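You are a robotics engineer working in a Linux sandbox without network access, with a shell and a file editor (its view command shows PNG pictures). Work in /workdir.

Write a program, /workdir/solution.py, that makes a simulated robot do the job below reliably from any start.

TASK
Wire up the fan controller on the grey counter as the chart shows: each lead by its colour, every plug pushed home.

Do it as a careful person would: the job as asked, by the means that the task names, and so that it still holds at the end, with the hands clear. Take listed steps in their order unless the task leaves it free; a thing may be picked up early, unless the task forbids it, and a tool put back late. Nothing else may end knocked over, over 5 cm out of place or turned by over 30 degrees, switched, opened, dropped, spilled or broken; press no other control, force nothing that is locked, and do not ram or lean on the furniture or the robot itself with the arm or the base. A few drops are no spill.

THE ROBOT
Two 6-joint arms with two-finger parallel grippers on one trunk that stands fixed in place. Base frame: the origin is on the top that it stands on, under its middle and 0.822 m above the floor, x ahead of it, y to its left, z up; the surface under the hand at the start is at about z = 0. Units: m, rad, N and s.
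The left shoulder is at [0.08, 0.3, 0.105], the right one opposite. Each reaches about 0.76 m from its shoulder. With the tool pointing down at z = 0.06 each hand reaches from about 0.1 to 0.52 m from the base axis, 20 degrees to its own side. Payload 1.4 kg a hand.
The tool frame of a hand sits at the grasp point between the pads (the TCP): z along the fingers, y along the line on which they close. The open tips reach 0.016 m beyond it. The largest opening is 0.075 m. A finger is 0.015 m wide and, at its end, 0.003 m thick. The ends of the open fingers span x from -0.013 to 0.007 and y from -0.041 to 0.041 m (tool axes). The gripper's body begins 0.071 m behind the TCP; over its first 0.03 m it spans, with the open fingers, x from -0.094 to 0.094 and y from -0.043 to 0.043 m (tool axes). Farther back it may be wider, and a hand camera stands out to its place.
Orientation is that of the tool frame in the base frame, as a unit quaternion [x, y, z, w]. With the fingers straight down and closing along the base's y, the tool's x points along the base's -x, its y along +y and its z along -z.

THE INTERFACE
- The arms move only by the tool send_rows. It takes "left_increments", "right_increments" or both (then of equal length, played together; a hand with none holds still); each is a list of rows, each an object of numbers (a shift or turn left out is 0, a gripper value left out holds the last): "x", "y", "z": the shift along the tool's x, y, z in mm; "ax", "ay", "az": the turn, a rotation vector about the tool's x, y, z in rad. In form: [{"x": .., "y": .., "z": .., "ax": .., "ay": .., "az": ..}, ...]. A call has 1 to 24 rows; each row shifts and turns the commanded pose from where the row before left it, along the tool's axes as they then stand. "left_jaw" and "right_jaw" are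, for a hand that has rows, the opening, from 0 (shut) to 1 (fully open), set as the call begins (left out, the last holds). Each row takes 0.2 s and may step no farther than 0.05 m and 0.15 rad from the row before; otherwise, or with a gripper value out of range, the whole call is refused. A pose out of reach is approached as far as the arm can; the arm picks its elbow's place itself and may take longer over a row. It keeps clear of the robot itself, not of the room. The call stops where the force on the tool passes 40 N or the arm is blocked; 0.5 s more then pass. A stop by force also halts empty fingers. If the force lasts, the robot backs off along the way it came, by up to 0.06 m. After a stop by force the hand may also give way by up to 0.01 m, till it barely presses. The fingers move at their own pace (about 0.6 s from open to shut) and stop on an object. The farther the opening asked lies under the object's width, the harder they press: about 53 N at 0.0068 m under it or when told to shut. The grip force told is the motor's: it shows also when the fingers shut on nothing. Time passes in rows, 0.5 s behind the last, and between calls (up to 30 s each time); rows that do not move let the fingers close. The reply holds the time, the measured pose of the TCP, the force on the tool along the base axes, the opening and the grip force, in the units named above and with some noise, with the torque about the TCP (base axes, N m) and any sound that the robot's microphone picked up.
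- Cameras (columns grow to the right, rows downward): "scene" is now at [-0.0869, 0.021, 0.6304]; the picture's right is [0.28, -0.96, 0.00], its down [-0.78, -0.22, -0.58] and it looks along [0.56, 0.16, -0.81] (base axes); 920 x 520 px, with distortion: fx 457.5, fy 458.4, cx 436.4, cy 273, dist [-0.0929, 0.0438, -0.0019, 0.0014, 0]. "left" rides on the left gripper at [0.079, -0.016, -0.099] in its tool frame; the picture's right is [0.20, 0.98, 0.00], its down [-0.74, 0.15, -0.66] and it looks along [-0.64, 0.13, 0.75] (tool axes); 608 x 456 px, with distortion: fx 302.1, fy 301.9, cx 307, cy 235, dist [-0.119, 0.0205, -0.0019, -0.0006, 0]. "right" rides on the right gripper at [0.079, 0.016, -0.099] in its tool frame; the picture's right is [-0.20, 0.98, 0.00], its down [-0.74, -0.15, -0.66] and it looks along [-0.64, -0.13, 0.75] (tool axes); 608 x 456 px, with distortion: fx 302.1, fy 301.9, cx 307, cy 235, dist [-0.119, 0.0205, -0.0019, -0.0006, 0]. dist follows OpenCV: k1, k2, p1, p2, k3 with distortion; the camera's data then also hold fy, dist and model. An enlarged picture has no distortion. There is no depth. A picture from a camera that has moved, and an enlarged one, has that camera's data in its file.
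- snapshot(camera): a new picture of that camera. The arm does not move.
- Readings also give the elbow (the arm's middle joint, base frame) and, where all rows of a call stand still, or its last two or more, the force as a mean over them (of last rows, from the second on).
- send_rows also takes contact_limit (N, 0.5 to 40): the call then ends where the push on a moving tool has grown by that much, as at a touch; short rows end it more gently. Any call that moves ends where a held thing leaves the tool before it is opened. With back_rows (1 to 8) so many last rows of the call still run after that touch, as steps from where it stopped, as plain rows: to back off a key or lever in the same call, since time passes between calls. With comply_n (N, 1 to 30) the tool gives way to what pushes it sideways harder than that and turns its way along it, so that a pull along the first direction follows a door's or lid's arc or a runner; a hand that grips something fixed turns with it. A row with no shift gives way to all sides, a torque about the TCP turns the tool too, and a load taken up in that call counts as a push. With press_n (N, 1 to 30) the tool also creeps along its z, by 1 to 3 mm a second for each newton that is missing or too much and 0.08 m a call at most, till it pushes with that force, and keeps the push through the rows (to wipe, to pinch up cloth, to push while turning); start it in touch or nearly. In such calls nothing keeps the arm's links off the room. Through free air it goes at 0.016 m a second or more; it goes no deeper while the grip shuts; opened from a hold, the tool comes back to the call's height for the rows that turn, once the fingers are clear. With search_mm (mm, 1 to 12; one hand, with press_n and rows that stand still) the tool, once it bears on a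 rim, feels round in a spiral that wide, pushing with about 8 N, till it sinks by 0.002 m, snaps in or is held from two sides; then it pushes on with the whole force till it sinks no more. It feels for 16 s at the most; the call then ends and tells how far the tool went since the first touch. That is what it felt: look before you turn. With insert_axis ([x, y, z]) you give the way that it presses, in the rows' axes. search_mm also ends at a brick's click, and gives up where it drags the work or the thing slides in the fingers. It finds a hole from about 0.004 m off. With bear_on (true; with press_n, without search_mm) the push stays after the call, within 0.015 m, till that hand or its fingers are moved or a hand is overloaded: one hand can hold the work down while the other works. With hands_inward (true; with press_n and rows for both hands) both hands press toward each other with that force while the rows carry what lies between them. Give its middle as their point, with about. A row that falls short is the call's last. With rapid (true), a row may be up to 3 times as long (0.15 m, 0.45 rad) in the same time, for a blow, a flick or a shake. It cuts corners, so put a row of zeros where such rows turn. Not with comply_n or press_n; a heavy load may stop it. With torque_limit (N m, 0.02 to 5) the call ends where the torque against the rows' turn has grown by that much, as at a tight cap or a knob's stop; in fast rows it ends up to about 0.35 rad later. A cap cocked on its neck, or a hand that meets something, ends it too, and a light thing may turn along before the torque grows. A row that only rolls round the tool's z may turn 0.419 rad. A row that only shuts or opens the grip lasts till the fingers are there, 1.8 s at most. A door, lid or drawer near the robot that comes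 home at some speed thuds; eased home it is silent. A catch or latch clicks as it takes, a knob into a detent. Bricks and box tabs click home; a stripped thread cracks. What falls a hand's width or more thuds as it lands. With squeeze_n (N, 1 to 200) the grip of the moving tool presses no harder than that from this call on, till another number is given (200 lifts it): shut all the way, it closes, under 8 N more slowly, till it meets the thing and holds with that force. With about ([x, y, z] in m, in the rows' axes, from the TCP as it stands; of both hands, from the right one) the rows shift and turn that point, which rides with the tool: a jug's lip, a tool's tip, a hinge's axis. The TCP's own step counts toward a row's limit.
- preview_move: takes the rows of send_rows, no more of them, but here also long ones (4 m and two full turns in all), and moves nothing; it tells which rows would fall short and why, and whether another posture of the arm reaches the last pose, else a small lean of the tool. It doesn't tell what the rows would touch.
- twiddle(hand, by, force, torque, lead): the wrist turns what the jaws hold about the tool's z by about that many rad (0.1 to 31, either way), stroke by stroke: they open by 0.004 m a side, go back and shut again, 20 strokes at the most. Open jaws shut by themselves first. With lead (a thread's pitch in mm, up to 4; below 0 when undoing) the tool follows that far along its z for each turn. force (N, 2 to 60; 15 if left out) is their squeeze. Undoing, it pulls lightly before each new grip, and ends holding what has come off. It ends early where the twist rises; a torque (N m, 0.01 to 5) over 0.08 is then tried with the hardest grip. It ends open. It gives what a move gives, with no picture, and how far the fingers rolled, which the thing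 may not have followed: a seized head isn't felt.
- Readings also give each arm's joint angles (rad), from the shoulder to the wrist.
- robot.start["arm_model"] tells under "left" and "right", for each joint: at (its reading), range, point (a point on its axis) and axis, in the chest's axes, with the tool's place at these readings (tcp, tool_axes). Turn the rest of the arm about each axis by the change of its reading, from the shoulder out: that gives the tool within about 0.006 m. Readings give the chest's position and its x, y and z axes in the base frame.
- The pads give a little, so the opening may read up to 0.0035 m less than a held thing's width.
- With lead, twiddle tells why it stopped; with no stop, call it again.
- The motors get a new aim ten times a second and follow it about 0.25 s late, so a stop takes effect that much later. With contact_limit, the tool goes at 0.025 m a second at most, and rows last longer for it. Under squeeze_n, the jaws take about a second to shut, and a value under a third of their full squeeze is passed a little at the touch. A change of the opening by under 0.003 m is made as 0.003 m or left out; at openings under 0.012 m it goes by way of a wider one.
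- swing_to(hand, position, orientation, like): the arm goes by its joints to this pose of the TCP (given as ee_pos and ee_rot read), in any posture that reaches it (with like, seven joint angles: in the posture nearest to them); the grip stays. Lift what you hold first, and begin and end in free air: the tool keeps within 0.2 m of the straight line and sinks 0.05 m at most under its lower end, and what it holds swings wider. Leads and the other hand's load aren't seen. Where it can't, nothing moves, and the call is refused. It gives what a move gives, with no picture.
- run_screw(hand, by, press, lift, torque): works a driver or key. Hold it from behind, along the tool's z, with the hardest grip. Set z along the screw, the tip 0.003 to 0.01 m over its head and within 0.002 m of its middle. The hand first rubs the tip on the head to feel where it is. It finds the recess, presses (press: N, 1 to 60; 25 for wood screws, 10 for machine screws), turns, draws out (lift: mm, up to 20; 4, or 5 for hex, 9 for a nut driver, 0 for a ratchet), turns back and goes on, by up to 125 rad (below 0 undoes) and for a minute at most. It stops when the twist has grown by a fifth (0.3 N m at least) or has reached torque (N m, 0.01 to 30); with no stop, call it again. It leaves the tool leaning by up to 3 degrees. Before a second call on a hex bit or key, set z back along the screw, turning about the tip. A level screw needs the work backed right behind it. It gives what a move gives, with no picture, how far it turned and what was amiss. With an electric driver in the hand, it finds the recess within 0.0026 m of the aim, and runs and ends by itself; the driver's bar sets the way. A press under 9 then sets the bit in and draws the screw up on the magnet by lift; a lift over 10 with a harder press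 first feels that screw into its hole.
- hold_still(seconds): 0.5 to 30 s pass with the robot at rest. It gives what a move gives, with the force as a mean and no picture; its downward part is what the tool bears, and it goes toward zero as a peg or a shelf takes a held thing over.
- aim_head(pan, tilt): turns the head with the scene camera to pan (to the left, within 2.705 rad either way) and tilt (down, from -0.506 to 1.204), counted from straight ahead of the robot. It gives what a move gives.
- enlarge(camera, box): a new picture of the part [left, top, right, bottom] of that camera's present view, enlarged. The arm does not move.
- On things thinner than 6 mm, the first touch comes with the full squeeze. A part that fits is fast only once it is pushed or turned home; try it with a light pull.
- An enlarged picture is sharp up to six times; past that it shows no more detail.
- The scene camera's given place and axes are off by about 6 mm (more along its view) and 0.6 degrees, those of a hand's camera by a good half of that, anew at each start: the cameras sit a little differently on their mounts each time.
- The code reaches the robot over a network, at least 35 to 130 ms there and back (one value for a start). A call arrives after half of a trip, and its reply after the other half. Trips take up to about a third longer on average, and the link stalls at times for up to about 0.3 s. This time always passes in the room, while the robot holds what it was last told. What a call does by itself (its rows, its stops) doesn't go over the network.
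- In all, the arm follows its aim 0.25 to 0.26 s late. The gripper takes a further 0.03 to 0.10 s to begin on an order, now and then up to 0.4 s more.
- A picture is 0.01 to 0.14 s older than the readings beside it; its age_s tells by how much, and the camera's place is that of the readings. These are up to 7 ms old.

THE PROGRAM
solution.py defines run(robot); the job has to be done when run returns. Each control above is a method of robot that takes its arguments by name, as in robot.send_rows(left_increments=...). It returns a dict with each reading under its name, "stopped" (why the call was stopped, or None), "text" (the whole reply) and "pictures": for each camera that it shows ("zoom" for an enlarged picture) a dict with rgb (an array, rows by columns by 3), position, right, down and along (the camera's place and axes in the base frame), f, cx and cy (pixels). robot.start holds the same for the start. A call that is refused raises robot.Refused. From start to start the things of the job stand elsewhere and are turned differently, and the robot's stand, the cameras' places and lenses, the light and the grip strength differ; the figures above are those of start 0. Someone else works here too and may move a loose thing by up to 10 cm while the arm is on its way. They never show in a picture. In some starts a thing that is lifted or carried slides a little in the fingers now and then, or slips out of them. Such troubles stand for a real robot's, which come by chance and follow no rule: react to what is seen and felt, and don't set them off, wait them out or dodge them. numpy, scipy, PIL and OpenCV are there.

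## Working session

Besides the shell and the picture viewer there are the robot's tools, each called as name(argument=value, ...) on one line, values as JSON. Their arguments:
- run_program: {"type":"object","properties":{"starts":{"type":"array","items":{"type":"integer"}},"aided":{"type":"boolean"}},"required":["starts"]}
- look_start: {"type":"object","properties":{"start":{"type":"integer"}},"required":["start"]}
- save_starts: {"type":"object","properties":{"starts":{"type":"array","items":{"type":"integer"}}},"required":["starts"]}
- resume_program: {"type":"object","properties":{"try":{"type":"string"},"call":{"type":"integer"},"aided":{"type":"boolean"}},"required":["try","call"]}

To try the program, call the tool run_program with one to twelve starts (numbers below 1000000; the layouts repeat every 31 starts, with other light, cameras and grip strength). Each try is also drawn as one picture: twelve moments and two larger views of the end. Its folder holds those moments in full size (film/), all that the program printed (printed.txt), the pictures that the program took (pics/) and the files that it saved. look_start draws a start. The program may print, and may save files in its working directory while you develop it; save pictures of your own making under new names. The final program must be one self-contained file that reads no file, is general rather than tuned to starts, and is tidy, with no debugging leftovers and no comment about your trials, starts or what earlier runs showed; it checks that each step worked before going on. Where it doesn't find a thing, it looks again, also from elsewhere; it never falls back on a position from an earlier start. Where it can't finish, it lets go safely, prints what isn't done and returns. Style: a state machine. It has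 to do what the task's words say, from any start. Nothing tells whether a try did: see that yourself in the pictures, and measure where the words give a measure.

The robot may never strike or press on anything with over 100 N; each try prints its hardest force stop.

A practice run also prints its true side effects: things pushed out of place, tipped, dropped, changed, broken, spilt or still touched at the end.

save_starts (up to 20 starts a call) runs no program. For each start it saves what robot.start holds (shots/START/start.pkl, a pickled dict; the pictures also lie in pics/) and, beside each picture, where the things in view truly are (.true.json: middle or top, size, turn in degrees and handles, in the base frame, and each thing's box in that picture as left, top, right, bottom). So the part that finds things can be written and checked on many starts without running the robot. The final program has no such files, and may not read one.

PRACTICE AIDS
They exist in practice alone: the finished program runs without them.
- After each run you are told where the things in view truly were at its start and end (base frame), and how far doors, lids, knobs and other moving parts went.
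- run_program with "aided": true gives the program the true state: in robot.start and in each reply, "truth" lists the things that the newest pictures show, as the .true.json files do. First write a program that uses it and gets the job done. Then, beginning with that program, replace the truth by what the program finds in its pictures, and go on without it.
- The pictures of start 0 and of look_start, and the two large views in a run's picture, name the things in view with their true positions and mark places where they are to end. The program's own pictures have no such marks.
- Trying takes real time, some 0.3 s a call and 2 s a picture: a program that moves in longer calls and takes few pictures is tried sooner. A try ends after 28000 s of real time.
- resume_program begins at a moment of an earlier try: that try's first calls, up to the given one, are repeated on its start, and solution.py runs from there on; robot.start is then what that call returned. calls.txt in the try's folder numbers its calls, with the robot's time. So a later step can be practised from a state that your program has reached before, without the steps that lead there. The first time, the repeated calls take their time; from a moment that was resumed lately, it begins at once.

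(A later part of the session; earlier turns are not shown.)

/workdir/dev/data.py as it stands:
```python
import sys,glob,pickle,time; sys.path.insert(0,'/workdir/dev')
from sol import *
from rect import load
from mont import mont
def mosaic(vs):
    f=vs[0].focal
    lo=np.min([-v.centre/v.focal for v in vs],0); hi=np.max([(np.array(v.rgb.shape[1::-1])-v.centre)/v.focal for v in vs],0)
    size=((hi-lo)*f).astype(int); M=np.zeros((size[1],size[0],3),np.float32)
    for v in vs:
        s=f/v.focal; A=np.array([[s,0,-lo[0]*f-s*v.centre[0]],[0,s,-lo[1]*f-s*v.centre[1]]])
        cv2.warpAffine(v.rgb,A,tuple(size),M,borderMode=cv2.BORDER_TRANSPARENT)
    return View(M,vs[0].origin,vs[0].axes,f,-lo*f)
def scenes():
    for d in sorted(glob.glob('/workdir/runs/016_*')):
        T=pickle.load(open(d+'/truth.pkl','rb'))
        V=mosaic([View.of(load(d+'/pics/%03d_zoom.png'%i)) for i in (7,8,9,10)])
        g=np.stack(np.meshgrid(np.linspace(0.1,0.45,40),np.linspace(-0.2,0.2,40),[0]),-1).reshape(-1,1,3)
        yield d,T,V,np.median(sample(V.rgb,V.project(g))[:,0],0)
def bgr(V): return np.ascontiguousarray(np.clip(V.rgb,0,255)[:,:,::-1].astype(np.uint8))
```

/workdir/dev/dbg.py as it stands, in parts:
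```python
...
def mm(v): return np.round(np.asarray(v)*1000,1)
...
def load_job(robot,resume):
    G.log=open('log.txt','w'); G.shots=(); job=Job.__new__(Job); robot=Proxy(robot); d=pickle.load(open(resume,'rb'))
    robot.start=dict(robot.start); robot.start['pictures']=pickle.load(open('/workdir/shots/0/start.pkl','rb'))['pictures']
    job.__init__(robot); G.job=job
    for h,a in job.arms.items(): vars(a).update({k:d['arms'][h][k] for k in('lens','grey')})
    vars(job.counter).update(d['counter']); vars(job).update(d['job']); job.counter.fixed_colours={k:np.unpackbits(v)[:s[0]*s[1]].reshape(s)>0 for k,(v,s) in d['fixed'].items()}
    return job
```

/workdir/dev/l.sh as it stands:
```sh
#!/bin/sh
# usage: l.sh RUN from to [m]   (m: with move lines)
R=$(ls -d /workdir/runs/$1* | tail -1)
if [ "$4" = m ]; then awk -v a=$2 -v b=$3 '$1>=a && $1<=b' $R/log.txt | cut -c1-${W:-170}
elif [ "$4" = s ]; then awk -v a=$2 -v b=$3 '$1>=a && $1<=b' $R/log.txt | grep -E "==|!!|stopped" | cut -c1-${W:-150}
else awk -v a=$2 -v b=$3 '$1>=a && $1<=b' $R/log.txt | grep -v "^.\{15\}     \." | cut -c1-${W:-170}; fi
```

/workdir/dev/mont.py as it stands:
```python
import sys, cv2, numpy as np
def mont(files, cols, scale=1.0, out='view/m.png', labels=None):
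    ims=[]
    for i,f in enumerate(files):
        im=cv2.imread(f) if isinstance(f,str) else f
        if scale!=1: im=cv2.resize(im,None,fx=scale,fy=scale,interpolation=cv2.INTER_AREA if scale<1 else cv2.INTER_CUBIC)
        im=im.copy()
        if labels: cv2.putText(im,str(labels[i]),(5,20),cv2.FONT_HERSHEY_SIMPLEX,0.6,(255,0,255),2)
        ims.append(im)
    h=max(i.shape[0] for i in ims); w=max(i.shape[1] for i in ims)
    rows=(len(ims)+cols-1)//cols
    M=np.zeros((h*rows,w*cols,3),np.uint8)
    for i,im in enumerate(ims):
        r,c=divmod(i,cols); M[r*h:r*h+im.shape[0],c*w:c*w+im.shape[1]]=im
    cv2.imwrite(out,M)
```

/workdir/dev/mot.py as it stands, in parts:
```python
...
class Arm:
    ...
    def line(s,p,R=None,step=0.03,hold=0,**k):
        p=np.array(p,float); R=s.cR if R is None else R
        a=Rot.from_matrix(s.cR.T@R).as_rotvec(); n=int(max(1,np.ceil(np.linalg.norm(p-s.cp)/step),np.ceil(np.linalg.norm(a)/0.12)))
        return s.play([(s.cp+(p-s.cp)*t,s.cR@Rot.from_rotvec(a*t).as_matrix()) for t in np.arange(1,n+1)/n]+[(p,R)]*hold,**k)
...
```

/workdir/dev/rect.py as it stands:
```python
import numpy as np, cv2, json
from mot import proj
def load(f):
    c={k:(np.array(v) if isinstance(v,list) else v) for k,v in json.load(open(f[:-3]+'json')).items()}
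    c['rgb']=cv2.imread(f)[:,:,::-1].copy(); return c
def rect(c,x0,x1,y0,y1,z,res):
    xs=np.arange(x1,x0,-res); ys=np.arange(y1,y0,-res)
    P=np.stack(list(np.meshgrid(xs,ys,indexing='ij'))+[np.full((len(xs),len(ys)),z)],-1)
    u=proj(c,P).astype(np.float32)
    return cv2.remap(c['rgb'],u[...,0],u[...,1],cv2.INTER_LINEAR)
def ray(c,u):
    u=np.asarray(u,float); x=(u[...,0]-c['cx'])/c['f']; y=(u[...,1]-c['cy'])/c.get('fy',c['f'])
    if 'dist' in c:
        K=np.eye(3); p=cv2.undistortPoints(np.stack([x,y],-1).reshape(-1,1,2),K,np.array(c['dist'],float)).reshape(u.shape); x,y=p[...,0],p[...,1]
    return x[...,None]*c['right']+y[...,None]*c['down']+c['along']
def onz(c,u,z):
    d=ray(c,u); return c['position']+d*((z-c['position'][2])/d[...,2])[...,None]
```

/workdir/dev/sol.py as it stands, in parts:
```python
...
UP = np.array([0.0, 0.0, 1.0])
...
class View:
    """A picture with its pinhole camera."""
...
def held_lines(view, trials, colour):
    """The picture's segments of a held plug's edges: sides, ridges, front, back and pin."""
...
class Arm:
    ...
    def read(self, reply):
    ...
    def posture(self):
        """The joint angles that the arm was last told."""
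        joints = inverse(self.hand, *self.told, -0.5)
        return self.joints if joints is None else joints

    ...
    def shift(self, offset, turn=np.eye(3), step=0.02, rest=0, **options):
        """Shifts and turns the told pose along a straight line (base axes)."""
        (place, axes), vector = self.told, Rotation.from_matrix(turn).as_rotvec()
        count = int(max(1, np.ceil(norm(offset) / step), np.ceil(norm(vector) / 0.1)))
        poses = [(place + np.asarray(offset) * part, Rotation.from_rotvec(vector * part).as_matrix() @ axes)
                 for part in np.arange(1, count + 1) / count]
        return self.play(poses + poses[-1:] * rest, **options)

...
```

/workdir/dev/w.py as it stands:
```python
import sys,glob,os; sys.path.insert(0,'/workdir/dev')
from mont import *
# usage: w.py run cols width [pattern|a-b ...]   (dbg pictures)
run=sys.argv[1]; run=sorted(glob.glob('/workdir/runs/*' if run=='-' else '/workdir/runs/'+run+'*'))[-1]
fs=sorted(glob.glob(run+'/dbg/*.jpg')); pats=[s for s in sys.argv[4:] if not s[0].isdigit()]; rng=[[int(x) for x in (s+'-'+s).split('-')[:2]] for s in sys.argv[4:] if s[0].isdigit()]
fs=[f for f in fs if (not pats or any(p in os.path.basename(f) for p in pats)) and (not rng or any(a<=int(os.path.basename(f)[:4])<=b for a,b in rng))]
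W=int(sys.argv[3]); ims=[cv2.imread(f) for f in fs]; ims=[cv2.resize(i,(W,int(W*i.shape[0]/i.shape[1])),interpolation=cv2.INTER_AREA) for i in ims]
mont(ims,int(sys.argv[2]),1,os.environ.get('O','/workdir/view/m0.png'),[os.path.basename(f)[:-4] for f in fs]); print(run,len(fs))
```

View /workdir/view/m0.png

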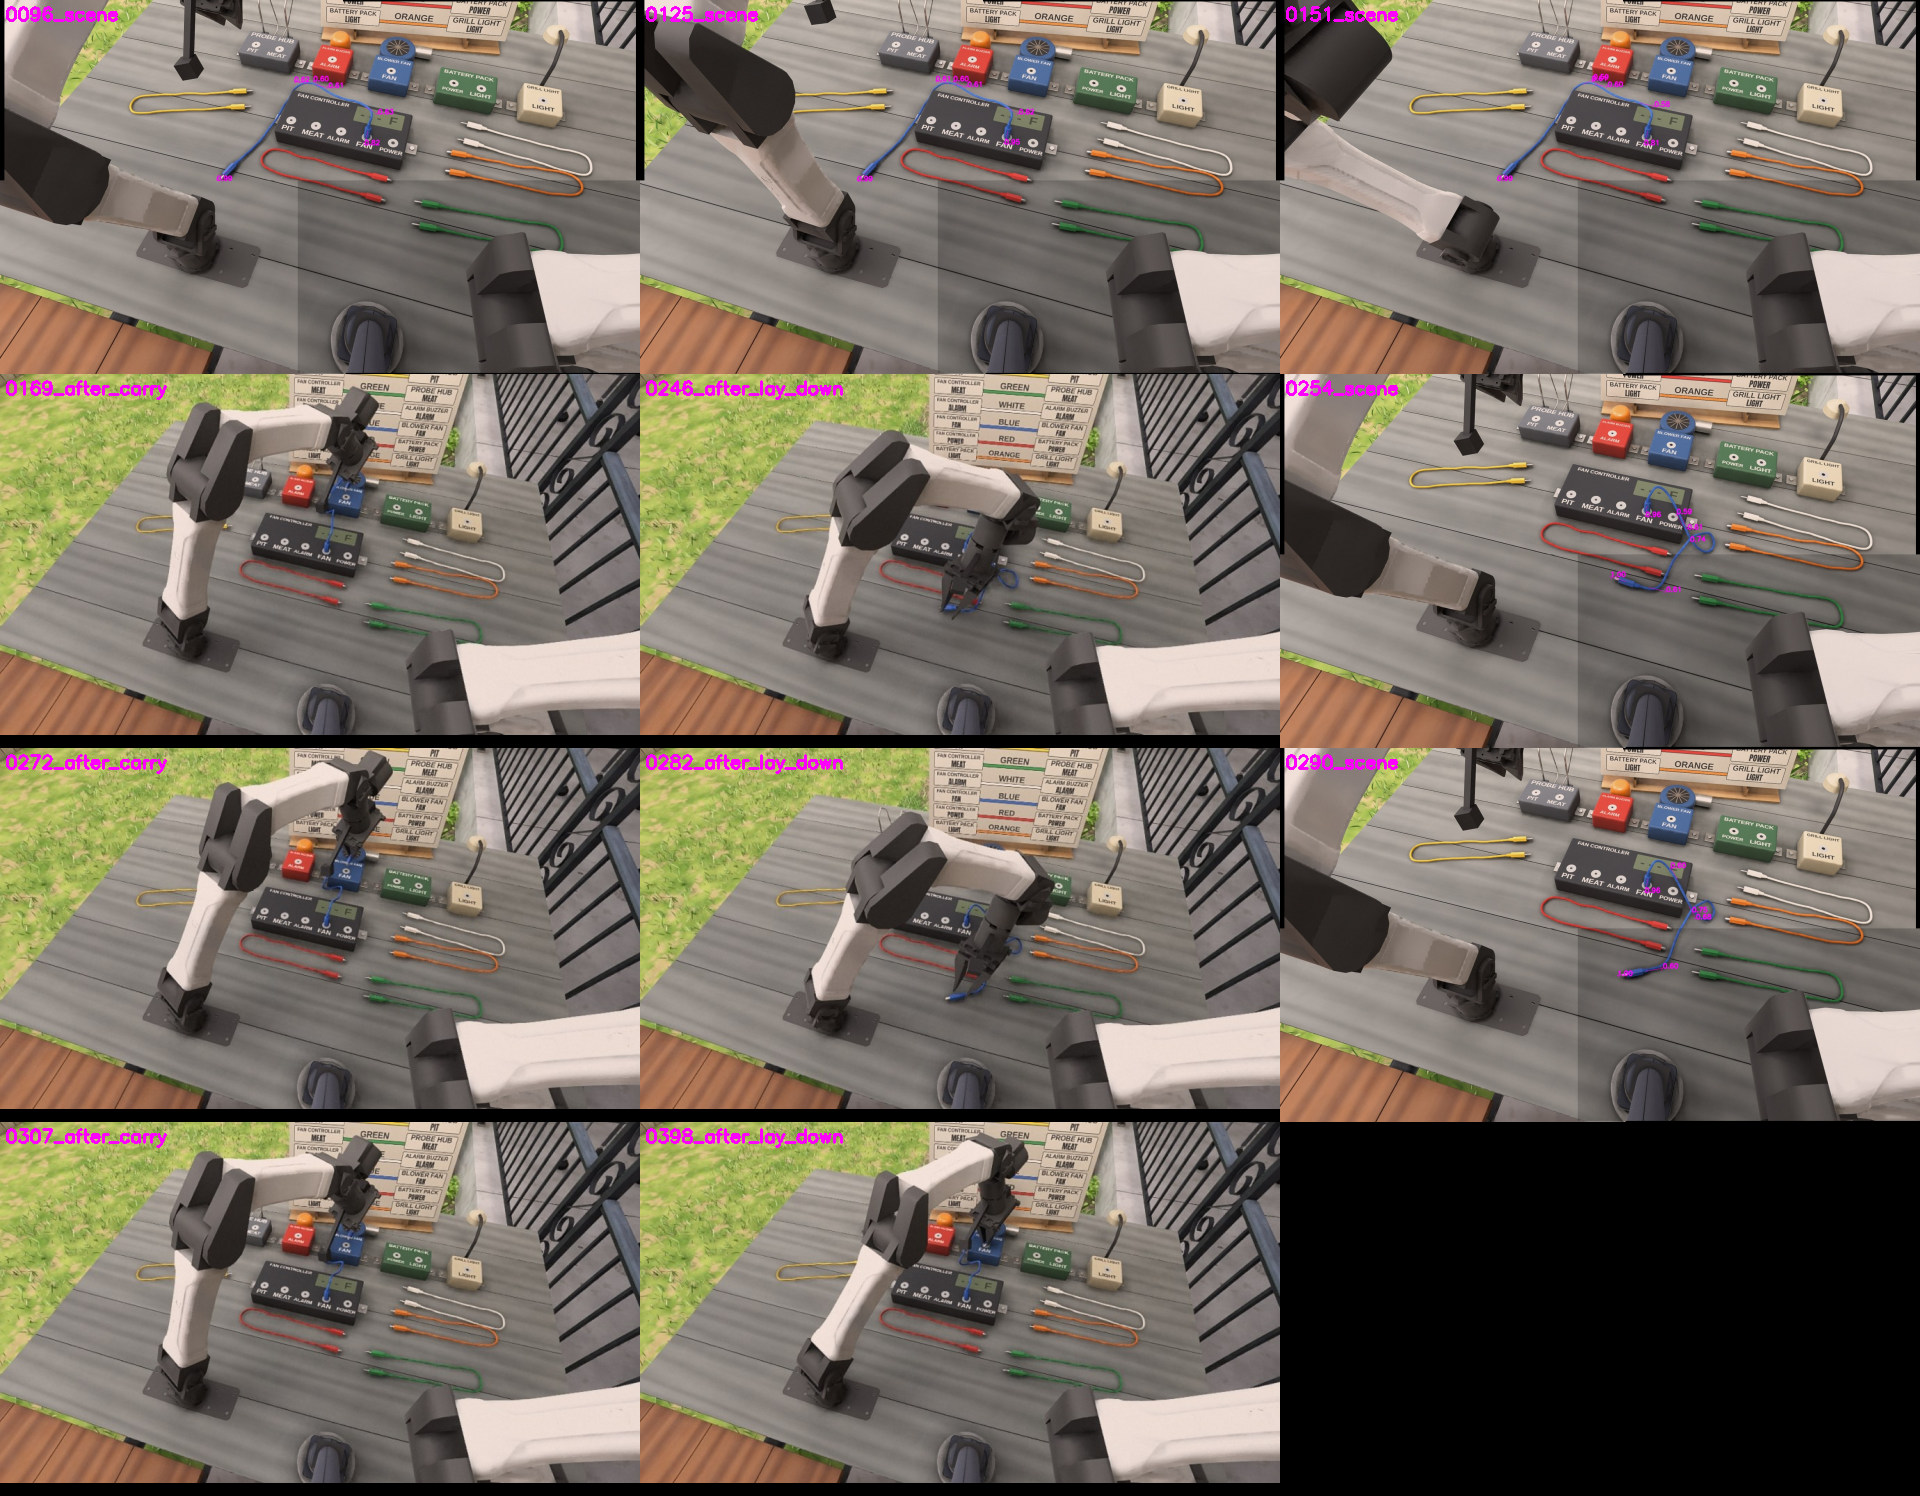

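```bash
cd /workdir && dev/l.sh 028 88 116 m; dev/l.sh 028 164 212 m | sed 's/send_ //'; python dev/w.py 028 5 380 find held 96-116 164-212
```

```text
  88    0   70 == survey blue controller FAN 
  89   94   70      . send_ l 3  p [293.1 110.9 198. ] F [-0.5  0.4 -0.9] w 24.0 
  90   96   71      . send_ l 8  p [332.  298.4 262. ] F [ 0.3  0.3 -0.2] w 24.0 
  91   97   71      . send_ l 2  p [330.9 299.4 299.3] F [ 0.5 -0.1 -0.9] w 24.0 
  92   98   72      . send_ l 2  p [331. 300. 264.] F [ 1.  -0.7  0.3] w 24.0 
  96   98   75   plugs blue [(0.99, [220.0, 324.0, 7.0], 156, -5), (0.82, [351.0, 90.0, 44.0], -178, -9), (0.63, [407.0, 109.0, 44.0], -109, 0)]
  96   98   75 == pick blue blower FAN left tilt 0 flip 0 (array([175., 150.,   6.]), 150)
  97  103   76      . send_ l 14 {'left_jaw': 0.32} p [229.  314.4  76. ] F [ 0.4 -0.6 -0.3] w 24.0 
  98  103   76   plugs blue [(0.98, [214.0, 310.0, 13.0], 163, 9)]
  99  104   77      . send_ l 2  p [223.  309.5  75.4] F [0.5 0.7 0.4] w 24.0 
 100  105   77      . send_ l 3  p [217.6 306.9  47. ] F [0.8 0.5 0.8] w 24.0 
 101  105   78   plugs blue [(0.94, [212.0, 310.0, 12.0], 164, 6)]
 102  106   78      . send_ l 1  p [220.8 307.8  46.1] F [-0.3  0.   0.3] w 24.0 
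 103  107   78      . send_ l 2  p [219.2 308.   35.8] F [-0.2 -1.5  1.1] w 24.0 
 104  108   78      . send_ l 10 {'contact_limit': 3.0} p [219.7 308.   32.5] F [ 0.9  0.2 -0.3] w 24.0 ["left hand out of reach, approached as far as the arm can: row 2 
 105  108   79   plugs blue [(0.97, [206.0, 311.0, 21.0], 167, 16)]
 106  108   79      . send_ l 1  p [222.6 308.   42. ] F [ 1.  -0.7  0.3] w 24.0 
 107  109   79      . send_ l 1  p [219.8 308.1  43.1] F [ 1.1 -0.3 -0.8] w 24.0 ["left hand out of reach, approached as far as the arm can: row 1 (row 1: the arm would m
 108  110   80      . send_ l 10 {'contact_limit': 3.0} p [219.4 308.   43. ] F [1.4 0.4 0.1] w 24.0 ["left hand out of reach, approached as far as the arm can: row 2 (ro
 109  110   80   plugs blue [(0.96, [201.0, 312.0, 32.0], 165, 28)]
 110  111   81      . send_ l 1  p [219.6 308.   53.4] F [ 0.7  0.4 -0.3] w 24.0 
 111  112   81      . send_ l 1  p [215.2 310.1  55. ] F [1.  0.  0.4] w 24.0 ["left hand out of reach, approached as far as the arm can: row 1 (row 1: the arm would meet
 112  113   81      . send_ l 10 {'contact_limit': 3.0} p [213.7 309.7  53.6] F [0.3 0.1 0.6] w 24.0 ["left hand out of reach, approached as far as the arm can: row 3 (ro
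 113  113   82   plugs blue [(0.68, [196.0, 308.0, 43.0], 168, 22)]
 114  114   82      . send_ l 1  p [215.2 309.9  63.4] F [-0.3  0.2 -1.2] w 24.0 
 115  115   82      . send_ l 1  p [208.9 309.   65.2] F [0.  0.5 0. ] w 24.0 ["left hand out of reach, approached as far as the arm can: row 1 (row 1: the arm would meet
 116  116   82      . send_ l 5 {'squeeze_n': 200, 'left_jaw': 0.0} p [208.  308.1  65.2] F [ 0.1 -0.3  0.5] w 0.0 
 116  116   82 !! Setback the fingers missed the plug
 116  116   82 == recover blue blower FAN left
 164  162  107   held 1.08 [20.  -3.2  0.2] [ 77.3  -0.3 -26.7]
 164  162  107 == carry blue blower FAN left
 165  167  112      . l 24  p [447.4  66.5 138.7] F [-1.4  0.5 -0.7] w 10.2 
 166  169  114      . l 5  p [522.8  68.3 112.9] F [-2.6  0.4 -0.8] w 10.1 
 167  170  115      . l 3  p [523.6  67.5  99.8] F [ 0.6 -0.2 -0.7] w 10.1 
 168  170  116   held 0.82 [20.  -3.2  0.2] [ 77.3  -0.3 -26.7]
 168  170  116   ring 0.93 at [518.3  65.7  43. ] -guess [ 0.  -4.1 -0.2] -tip [  2.4  -5.4 -21.7] F [ 0.6 -0.2 -0.7] n [0.2 3.6] plug [ 30.6 -13.7]
 169  170  117 == aim blue blower FAN left
 170  173  119      . l 10  p [526.   64.5  84.1] F [-0.3 -0.1  1.2] w 10.1 
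 171  173  120   held 0.81 [20.  -3.2  0.2] [ 77.3  -0.3 -26.7]
 171  173  120   ring 0.92 at [519.3  68.   42.9] -guess [ 1.   2.3 -0. ] -tip [ 0.4  1.3 -5.8] F [-0.3 -0.1  1.2] n [0.3 3.6] plug [ 29.9 -11.7]
 172  175  121      . l 4  p [526.2  66.1  81. ] F [ 0.8  0.  -0.4] w 10.1 
 173  175  121   held 0.76 [20.  -3.2  0.2] [ 77.3  -0.3 -26.7]
 173  175  121   ring 0.84 at [519.8  68.4  43.1] -guess [0.5 0.4 0.2] -tip [ 0.8  0.  -2.6] F [ 0.8  0.  -0.4] n [0.2 3.6] plug [ 30.1 -11.6]
 174  177  122      . l 6  p [526.8  66.3  78. ] F [0.2 0.5 0.9] w 10.1 
 175  178  123      . l 2  p [527.2  66.3  77.2] F [0.5 0.3 1.4] w 10.1 
 176  178  124   held 0.68 [20.  -3.2  0.2] [ 77.3  -0.3 -26.7]
 176  178  124   held 0.68 [20.  -3.2  0.2] [ 77.3  -0.3 -26.7]
 176  178  124   ring 0.82 at [519.6  68.4  42.7] -guess [-0.2  0.1 -0.4] -tip [-0.6  0.   0.8] F [0.5 0.3 1.4] n [0.3 3.6] plug [ 29.9 -11.5]
 176  178  124 == stand blue blower FAN left
 177  180  125      . l 5 {'squeeze_n': 1.5, 'left_jaw': 0.0} p [527.2  66.1  77. ] F [-0.3  0.7  0.9] w 10.9 
 178  182  126      . l 8  p [523.1  67.8  79. ] F [ 0.9 -1.1  0. ] w 10.9 
 179  182  127   held 0.72 [19.5 -1.7 -0. ] [ 64.7  -0.3 -32. ]
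 179  182  127   ring 0.82 at [518.8  68.4  43.5] -guess [-0.8 -0.1  0.8] -tip [-2.   0.8  1.3] F [ 0.9 -1.1  0. ] n [0.5 3.5] plug [19.4 -6.7]
 180  184  128      . l 6  p [517.9  69.5  80.2] F [ 2.5 -2.   2.4] w 10.9 
 181  184  129   held 0.67 [19.7 -1.9 -0. ] [ 58.6  -0.  -88.3]
 181  184  129   held 0.67 [19.7 -2.1 -0.2] [ 58.3   0.2 -31.2]
 181  184  129   ring 0.84 at [518.5  67.9  43.1] -guess [-0.3 -0.5 -0.3] -tip [-0.1 -0.2  0.7] F [ 2.5 -2.   2.4] n [0.3 3.6] plug [13.9 -4.5]
 182  186  130      . l 6  p [511.9  71.4  79.9] F [ 3.2 -0.9  3.3] w 10.9 
 183  186  131   held 0.66 [19.4 -1.6 -0.4] [  44.8    0.5 -150.6]
 183  186  131   held 0.67 [19.9 -3.2 -0. ] [ 44.2   0.5 -87.9]
 183  186  131   ring 0.85 at [517.9  67.3  43.2] -guess [-0.7 -0.6  0.1] -tip [-0.9  0.3  1.4] F [ 3.2 -0.9  3.3] n [0.4 3.5] plug [1.2 0.7]
 184  188  132      . l 4  p [511.3  70.4  80.6] F [-1.7  1.6  0.1] w 10.9 
 185  190  133      . l 5 {'squeeze_n': 200, 'left_jaw': 0.0} p [511.6  71.4  80.8] F [ 2.  -0.2  1.6] w 10.0 
 186  190  134   held 0.66 [19.4 -1.6 -0.4] [  44.8    0.5 -150.6]
 186  190  134   held 0.66 [19.4 -1.6 -0.4] [  44.8    0.5 -150.6]
 186  190  134   ring 0.86 at [518.2  66.9  43.2] -guess [ 0.3 -0.4  0. ] -tip [-0.2 -0.1  0.5] F [ 2.  -0.2  1.6] n [0.4 3.6] plug [1.4 0.8]
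 186  190  134 == back_off blue blower FAN left
 187  192  136      . l 6  p [515.6  69.7  89.3] F [ 0.4  0.4 -0.5] w 10.0 
 188  192  136   held 0.92 [19.6 -2.4 -0.2] [  45.7    0.5 -148.7]
 188  192  136   ring 0.92 at [518.9  66.6  44.6] -guess [ 0.7 -0.2  1.4] -tip [-4.6  1.7 -6.6] F [ 0.4  0.4 -0.5] n [0.  3.7] plug [1.1 0.8]
 188  192  136 == aim blue blower FAN left
 189  194  138      . l 7  p [527.2  67.5  95. ] F [-3.3  0.9 -1. ] w 10.0 
 190  194  138   held 0.72 [19.6 -2.4 -0.2] [  45.7    0.5 -148.7]
 190  194  138   ring 0.93 at [518.4  67.6  43.1] -guess [-0.4  1.  -1.6] -tip [ -4.2   0.5 -13. ] F [-3.3  0.9 -1. ] n [0.6 3.8] plug [19.  -5.5]
 191  196  140      . l 8  p [519.   70.2  82. ] F [ 2.  -1.1  2.3] w 10.0 
 192  196  141   held 0.79 [19.6 -2.4 -0.2] [  45.7    0.5 -148.7]
 192  196  141   ring 0.75 at [518.1  67.5  43.7] -guess [-0.3 -0.1  0.6] -tip [ 4.6 -2.8  0.5] F [ 2.  -1.1  2.3] n [0.6 3.7] plug [20.2 -6.2]
 193  199  142      . l 7  p [526.7  66.4  90.8] F [-2.5  1.4  0.4] w 10.0 
 194  199  143   held 0.61 [19.6 -2.4 -0.2] [  45.7    0.5 -148.7]
 194  199  143   held 0.61 [19.6 -2.4 -0.2] [  45.7    0.5 -148.7]
 194  199  143   ring 0.91 at [518.1  66.9  42.6] -guess [-0.  -0.5 -1.1] -tip [-3.9  0.8 -9.3] F [-2.5  1.4  0.4] n [0.4 3.6] plug [19.2 -5.7]
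 195  201  144      . l 6  p [520.8  68.   81.4] F [ 2.8 -2.2  1.7] w 10.0 
 196  201  145   held 0.69 [19.6 -2.4 -0.2] [  45.7    0.5 -148.7]
 196  201  146   held 0.69 [19.6 -2.4 -0.2] [  45.7    0.5 -148.7]
 196  201  146   ring 0.81 at [517.7  66.6  43.8] -guess [-0.5 -0.3  1.1] -tip [ 2.3 -1.3  1.2] F [ 2.8 -2.2  1.7] n [0.4 3.8] plug [20.1 -6. ]
 197  203  147      . l 5  p [524.9  66.3  89.9] F [-3.7  0.8  0.1] w 10.0 
 198  203  148   held 0.62 [19.6 -2.4 -0.2] [  45.7    0.5 -148.7]
 198  203  148   held 0.62 [19.6 -2.4 -0.2] [  45.7    0.5 -148.7]
 198  203  148   ring 0.92 at [517.7  66.4  42.5] -guess [ 0.1 -0.3 -1.3] -tip [-2.5  0.4 -8.5] F [-3.7  0.8  0.1] n [0.2 3.9] plug [19.2 -5.7]
 199  205  149      . l 5  p [520.9  68.2  81.3] F [ 2.2 -0.8  1.2] w 10.0 
 200  205  150   held 0.70 [19.6 -2.4 -0.2] [  45.7    0.5 -148.7]
 200  205  150   ring 0.80 at [517.9  66.9  43.6] -guess [0.2 0.5 1.2] -tip [ 2.3 -1.2  1.1] F [ 2.2 -0.8  1.2] n [0.5 3.7] plug [20. -6.]
 201  207  151      . l 5  p [524.6  65.9  89.2] F [-2.9  1.6 -2.2] w 10.0 
 202  207  152   held 0.56 [19.6 -2.4 -0.2] [  45.7    0.5 -148.7]
 202  207  152   held 0.62 [19.8 -2.4 -0.1] [  42.5    0.7 -148.3]
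 202  207  152   ring 0.92 at [517.3  66.2  42.8] -guess [-0.7 -0.7 -0.8] -tip [-2.6  0.6 -7.5] F [-2.9  1.6 -2.2] n [0.6 3.6] plug [19.2 -5.7]
 203  210  154      . l 11  p [523.1  66.3  79.8] F [ 1.3 -0.7  4.8] w 10.0 
 204  210  154   held 0.63 [21.4 -1.4 -0.3] [  45.8    0.5 -148.6]
 204  210  155   held 0.65 [21.8 -0.9 -0.3] [  41.8    0.9 -208.4]
 204  210  155   ring 0.76 at [517.4  66.3  42.8] -guess [0.2 0.1 0. ] -tip [ 0.7 -0.3  3.2] F [ 1.3 -0.7  4.8] n [0.5 3.7] plug [19.4 -5.8]
 204  210  155 == stand blue blower FAN left
 205  212  156      . l 5 {'squeeze_n': 1.5, 'left_jaw': 0.0} p [524.3  65.6  79.6] F [-2.9  1.7  0.3] w 10.9 
 206  215  158      . l 7  p [521.6  67.3  80. ] F [ 2.2 -1.4  3. ] w 10.9 
 207  215  158   held 0.58 [21.3 -0.7 -0.4] [  51.     0.2 -209.3]
 207  215  158   held 0.63 [22.  -2.1 -0.1] [  43.8    0.5 -148.1]
 207  215  158   ring 0.74 at [516.9  66.8  43. ] -guess [-0.5  0.6  0.2] -tip [ 4.  -1.4  2. ] F [ 2.2 -1.4  3. ] n [0.6 3.6] plug [22.8 -7. ]
 208  217  160      . l 5  p [522.   67.1  79.7] F [-1.8  0.5 -0.6] w 10.9 
 209  218  160      . l 5 {'squeeze_n': 200, 'left_jaw': 0.0} p [521.9  66.9  79.7] F [-2.1  1.5  0. ] w 10.0 
 210  218  161   held 0.55 [21.3 -0.7 -0.4] [  51.     0.2 -209.3]
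 210  218  161   held 0.61 [22.  -2.1 -0.2] [  44.8    0.5 -208.2]
 210  218  161   ring 0.75 at [517.5  66.3  42.5] -guess [ 0.5 -0.5 -0.5] -tip [ 4.2 -1.5  1.8] F [-2.1  1.5  0. ] n [0.4 3.7] plug [22.7 -7. ]
 210  218  161 == back_off blue blower FAN left
 211  220  163      . l 5  p [525.6  66.5  87.5] F [-1.7  0.  -1.8] w 10.0 
 212  220  163   held 0.60 [18.9 -2.5 -0.2] [  49.     0.1 -208.3]
 212  220  163   held 0.61 [19.1 -2.7 -0.1] [  47.4    0.3 -208.2]
 212  220  163   ring 0.92 at [518.4  67.   43.3] -guess [0.9 0.6 0.8] -tip [-2.7  0.9 -6.2] F [-1.7  0.  -1.8] n [0.2 3.7] plug [20.2 -5.8]
 212  220  163 == aim blue blower FAN left
/workdir/runs/028_start0 26
```

View /workdir/view/m0.png

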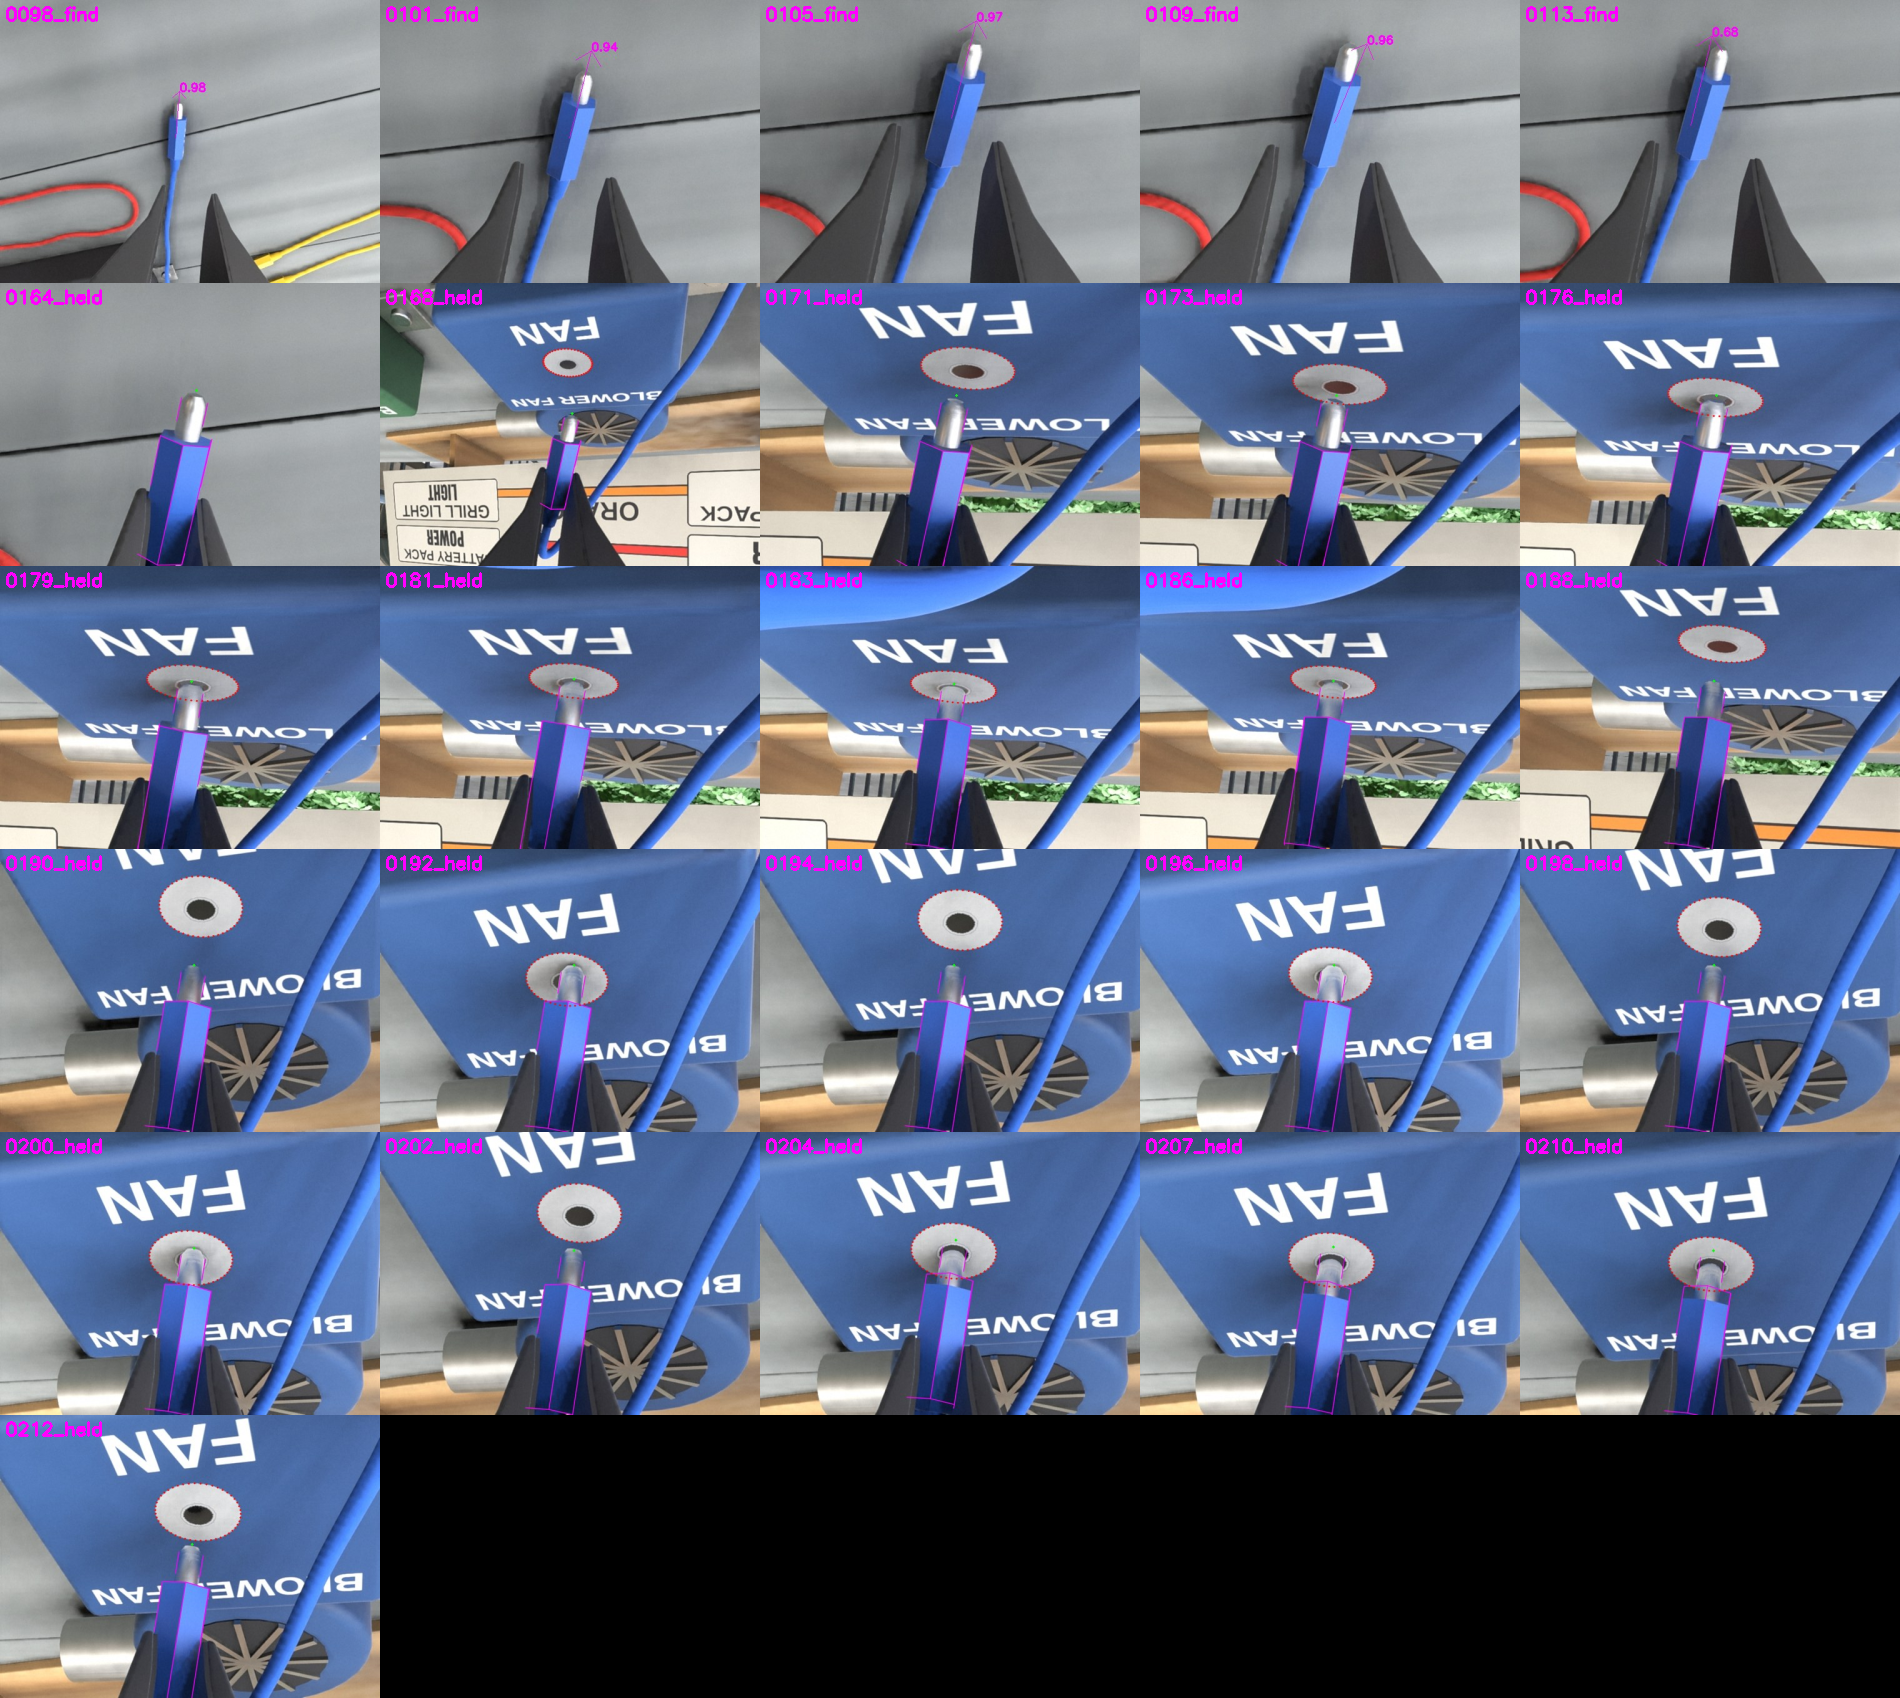

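```bash
cd /workdir && cat > solution.py <<'E'
import sys; sys.path.insert(0,'/workdir/dev')
import dbg, numpy as np
from sol import *
def run(robot):
    job=dbg.load_job(robot,'/workdir/runs/028_start0/st/145.pkl'); a=job.arms['left']
    a.shift(0.02*UP,step=0.005,rest=3)
    p0=a.place.copy(); j0=a.joints.copy(); t0=a.told[0].copy(); q0=a.posture.copy()
    f=open('out.txt','w')
    def show(tag): print('%-22s'%tag,'cmd',dbg.mm(a.told[0]-t0),'err',dbg.mm(a.place-p0-a.told[0]+t0),'jerr',((a.joints-j0-a.posture+q0)*1000).round(),'F',a.force,file=f,flush=True)
    for d in (np.array([1.,-0.4,0]),UP):
      for step in (0.002,0.0007):
        for s in (0.006,-0.006,0.003,-0.003,0.001,0.001,-0.001,-0.001):
            a.shift(s*d,step=step,rest=2); show('%g step %g'%(s*1000,step*1000))
            if abs(s)==0.006: a.read(robot.hold_still(seconds=2)); show('   hold')
E
```

```text
(no output)
```

resume_program(try="028_start0", call=190)

```text
start 0: the program ran to its end; ended at 268 s after 41 calls; force stops 0; side effects: blue lead a is still touched; picture: runs/029_start0/film.png
truly, at the start (base frame, m): yellow lead middle [0.345, 0.491, 0.002]; yellow plug middle [0.366, 0.359, 0.006], turned -162.0 degrees; yellow plug middle [0.408, 0.373, 0.006], turned 18.0 degrees; green lead middle [0.235, -0.189, 0.002]; green plug middle [0.204, -0.059, 0.006], turned -176.0 degrees; green plug middle [0.248, -0.056, 0.006], turned 4.0 degrees; white lead middle [0.417, -0.247, 0.002]; white plug middle [0.403, -0.115, 0.006], turned 176.0 degrees; white plug middle [0.447, -0.118, 0.006], turned -4.0 degrees; blue lead middle [0.207, 0.465, 0.002]; blue plug middle [0.186, 0.335, 0.006], turned -180.0 degrees; blue plug middle [0.23, 0.336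, 0.006], turned -180.0 degrees; red lead middle [0.262, 0.169, 0.002]; red plug middle [0.234, 0.041, 0.006], turned 178.0 degrees; red plug middle [0.278, 0.039, 0.006], turned 143.0 degrees; orange lead middle [0.355, -0.226, 0.002]
truly, at the end (base frame, m): yellow lead middle [0.345, 0.491, 0.002]; green lead middle [0.235, -0.189, 0.002]; green plug middle [0.204, -0.059, 0.006], turned -176.0 degrees; green plug middle [0.248, -0.056, 0.006], turned 4.0 degrees; white lead middle [0.417, -0.247, 0.002]; white plug middle [0.403, -0.115, 0.006], turned 176.0 degrees; white plug middle [0.447, -0.118, 0.006], turned -4.0 degrees; blue lead middle [0.473, 0.086, 0.066]; blue plug middle [0.528, 0.067, 0.089], turned 131.0 degrees; blue plug middle [0.338, 0.08, 0.055], turned 123.0 degrees; red lead middle [0.262, 0.169, 0.002]; red plug middle [0.234, 0.041, 0.006], turned 178.0 degrees; red plug middle [0.278, 0.039, 0.006], turned 143.0 degrees; orange lead middle [0.355, -0.226, 0.002]; orange plug middle [0.327, -0.098, 0.006], turned -177.0 degrees; orange plug middle [0.371, -0.096, 0.006], turned 3.0 degrees
```

```bash
cd /workdir && cat runs/029_start0/out.txt; W=400 dev/l.sh 028 104 111 m | grep reach | cut -c100-
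```

```text
6 step 2               cmd [ 6.  -2.4  0. ] err [ 0.5 -0.1  1.1] jerr [ 1.  2. -6.  4. -0. -1.] F [-2.5  1.5 -1. ]
   hold                cmd [ 6.  -2.4  0. ] err [0.5 0.  1.1] jerr [ 1.  2. -6.  4. -0. -1.] F [-2.1  1.  -1.5]
-6 step 2              cmd [0. 0. 0.] err [-2.6  0.9 -4.7] jerr [  0.  14. -12.  21.   0.   0.] F [ 2.  -1.8  1. ]
   hold                cmd [0. 0. 0.] err [-2.6  0.9 -4.6] jerr [  0.  14. -12.  21.   0.   0.] F [ 1.9 -1.3  1. ]
3 step 2               cmd [ 3.  -1.2  0. ] err [ 0.9 -0.3  0. ] jerr [ 2.  3. -5.  2. -0. -0.] F [-2.6  1.6 -1.2]
-3 step 2              cmd [0. 0. 0.] err [-2.5  1.  -4.5] jerr [  0.  12. -10.  20.   0.   0.] F [ 3.  -1.3  0.3]
1 step 2               cmd [ 1.  -0.4  0. ] err [-2.1  1.4 -3. ] jerr [ 2.  6.  0. 13. -0. -0.] F [-2.3  0.7 -1.1]
1 step 2               cmd [ 2.  -0.8  0. ] err [ 1.  -0.4  0.9] jerr [  2.   6. -12.   6.  -0.  -0.] F [-2.6  0.6 -1. ]
-1 step 2              cmd [ 1.  -0.4  0. ] err [ 0.  -0.3 -1.8] jerr [ -0.  13. -18.  14.  -0.  -0.] F [1.  0.1 0.1]
-1 step 2              cmd [0. 0. 0.] err [-1.5  0.6 -4.1] jerr [  2.  16. -17.  21.   0.   0.] F [ 2.8 -0.7  0.5]
6 step 0.7             cmd [ 6.  -2.4  0. ] err [ 0.9 -0.2  0.1] jerr [  1.   5. -10.   4.  -0.  -1.] F [-2.8  0.8 -1.5]
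   hold                cmd [ 6.  -2.4  0. ] err [ 1.  -0.2  0.1] jerr [  1.   5. -10.   4.  -0.  -1.] F [-2.8  0.9 -0.9]
-6 step 0.7            cmd [0. 0. 0.] err [-2.9  1.1 -5. ] jerr [ 2.  9. -1. 16.  0.  0.] F [ 2.9 -0.3  0.6]
   hold                cmd [0. 0. 0.] err [-2.9  1.1 -4.9] jerr [ 2.  9. -1. 16.  2.  0.] F [ 2.7 -1.   0.5]
3 step 0.7             cmd [ 3.  -1.2  0. ] err [ 0.3 -0.2  0. ] jerr [ 2. -3.  5. -3.  2. -0.] F [-3.   0.5 -1.2]
-3 step 0.7            cmd [0. 0. 0.] err [-1.4  0.9 -4.1] jerr [  2.  14. -14.  18.   2.   0.] F [ 3.3 -0.9  0.5]
1 step 0.7             cmd [ 1.  -0.4  0. ] err [-0.7  0.5 -1.7] jerr [ 2.  8. -9. 11.  2. -0.] F [-2.2  0.3 -0.9]
1 step 0.7             cmd [ 2.  -0.8  0. ] err [0.1 0.  0.3] jerr [ 2.  2. -4.  4.  2. -0.] F [-3.2  0.9 -1.5]
-1 step 0.7            cmd [ 1.  -0.4  0. ] err [-0.1  0.3 -1.5] jerr [  2.   9. -13.  11.   2.  -0.] F [ 0.7 -0.2 -0.2]
-1 step 0.7            cmd [0. 0. 0.] err [-1.7  1.2 -4.6] jerr [  2.  14. -12.  18.   2.   0.] F [ 3.2 -0.7  0.9]
6 step 2               cmd [0. 0. 6.] err [ 0.6 -0.5  1.1] jerr [  2.   5. -14.   6.   2.   0.] F [-2.8  1.4 -1.1]
   hold                cmd [0. 0. 6.] err [ 0.6 -0.5  1.1] jerr [  2.   5. -15.   8.   2.   0.] F [-2.2  0.8 -0.9]
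-6 step 2              cmd [0. 0. 0.] err [-2.2  1.1 -4.8] jerr [ 2. 12. -8. 18.  2.  0.] F [ 2.9 -1.7  0.4]
   hold                cmd [0. 0. 0.] err [-2.3  1.1 -4.6] jerr [ 2. 12. -8. 18.  2.  0.] F [ 3.3 -0.9  1.1]
3 step 2               cmd [0. 0. 3.] err [ 1.   0.  -1.3] jerr [ 2.  8. -7.  3.  2.  0.] F [-1.4  2.3 -1.2]
-3 step 2              cmd [0. 0. 0.] err [-2.2  1.5 -4.7] jerr [ 2. 12. -7. 18.  2.  0.] F [ 3.5 -1.8  1.1]
1 step 2               cmd [0. 0. 1.] err [-2.3  1.3 -5.3] jerr [ 2.  8.  1. 12.  2.  0.] F [ 1.7 -0.2 -0.8]
1 step 2               cmd [0. 0. 2.] err [ 0.5 -0.4 -1.4] jerr [ 2.  8. -8.  6.  2.  0.] F [-1.9  1.4 -0.4]
-1 step 2              cmd [0. 0. 1.] err [-0.7 -0.6 -1.8] jerr [  0.  10. -11.  12.   2.  -2.] F [ 1.3 -0.7  0.3]
-1 step 2              cmd [0. 0. 0.] err [-1.6  0.3 -3. ] jerr [  0.  10. -12.  18.   2.  -2.] F [ 2.2 -1.9  0.6]
6 step 0.7             cmd [0. 0. 6.] err [ 0.3 -0.2  0.4] jerr [ 2.  0. -1.  1.  2.  0.] F [-2.4  2.  -0.6]
   hold                cmd [0. 0. 6.] err [ 0.3 -0.3  0.4] jerr [ 2.  0. -3.  1.  2.  0.] F [-2.5  0.4 -1.3]
-6 step 0.7            cmd [0. 0. 0.] err [-2.6  0.7 -4. ] jerr [  0.  14. -14.  21.   2.  -2.] F [ 2.5 -1.2  1. ]
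   hold                cmd [0. 0. 0.] err [-2.5  0.6 -3.9] jerr [  0.  12. -12.  21.   2.  -2.] F [ 2.7 -0.2  0.7]
3 step 0.7             cmd [0. 0. 3.] err [ 0.9 -0.3 -0.4] jerr [  2.   8. -11.   6.   2.  -2.] F [-0.6 -0.2 -0.1]
-3 step 0.7            cmd [0. 0. 0.] err [-2.5  0.3 -3.7] jerr [  0.  12. -12.  21.   2.  -2.] F [ 2.3 -1.3  0.9]
1 step 0.7             cmd [0. 0. 1.] err [-1.7  0.8 -3.5] jerr [ 2. 10. -7. 15.  2. -2.] F [ 0.3 -0.4  0.8]
1 step 0.7             cmd [0. 0. 2.] err [-1.7  0.7 -4.4] jerr [ 2.  8.  1.  8.  2. -2.] F [-0.1  0.4 -0.8]
-1 step 0.7            cmd [0. 0. 1.] err [-1.8  0.5 -3.3] jerr [ 0. 10. -7. 14.  2. -2.] F [ 2.1 -0.7  0.6]
-1 step 0.7            cmd [0. 0. 0.] err [-2.8  0.4 -4.6] jerr [ 0. 12. -8. 18.  2. -2.] F [ 2.5 -0.4  1.8]
24.0 ["left hand out of reach, approached as far as the arm can: row 2 (row 2: the arm would meet the robot's body; s"]
 reach, approached as far as the arm can: row 1 (row 1: the arm would meet the robot's body; s"]
0 ["left hand out of reach, approached as far as the arm can: row 2 (row 2: the arm would meet the robot's body; s"]
ach, approached as far as the arm can: row 1 (row 1: the arm would meet the robot's body; s"]
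```

```bash
cd /workdir
cat > dev/fits.py <<'E'
import sys; sys.path.insert(0,'/workdir/dev')
from data import *
np.set_printoptions(precision=2,suppress=True,linewidth=200)
def fit(run,n,tag='held'):
    f=glob.glob('/workdir/runs/%s*/fits/%04d_%s.pkl'%(run,n,tag))[0]; return fitf(f)
def fitf(f):
    j,o,a,fo,c,grey,colour,(args,r)=pickle.load(open(f,'rb'))
    return View(cv2.imdecode(j,1)[:,:,::-1].astype(np.float32),o,a,fo,c),grey,colour,args,r
def draw(view,p,colour):
    im=bgr(view)
    for A,B in held_lines(view,p[None],colour):
        for a,b in zip(A[0],B[0]): cv2.line(im,tuple((a*16).astype(int)),tuple((b*16).astype(int)),(255,0,255),1,cv2.LINE_AA,4)
    return im
E
python - <<'E'
import sys; sys.path.insert(0,'/workdir/dev')
from fits import *
ims=[]
for n in (164,176,183,194,204,210):
    v,g,c,a,r=fit('028',n); rgb=cv2.GaussianBlur(v.rgb/g*g.mean(),(0,0),1)+8
    s=1-rgb.min(2)/rgb.max(2); ims+=[bgr(v)[80:400,170:450],cv2.applyColorMap((np.clip(s,0,1)*255).astype(np.uint8),cv2.COLORMAP_TURBO)[80:400,170:450]]
mont(ims,6,1,'view/m0.png',['']*12)
E
```

```text
(no output)
```

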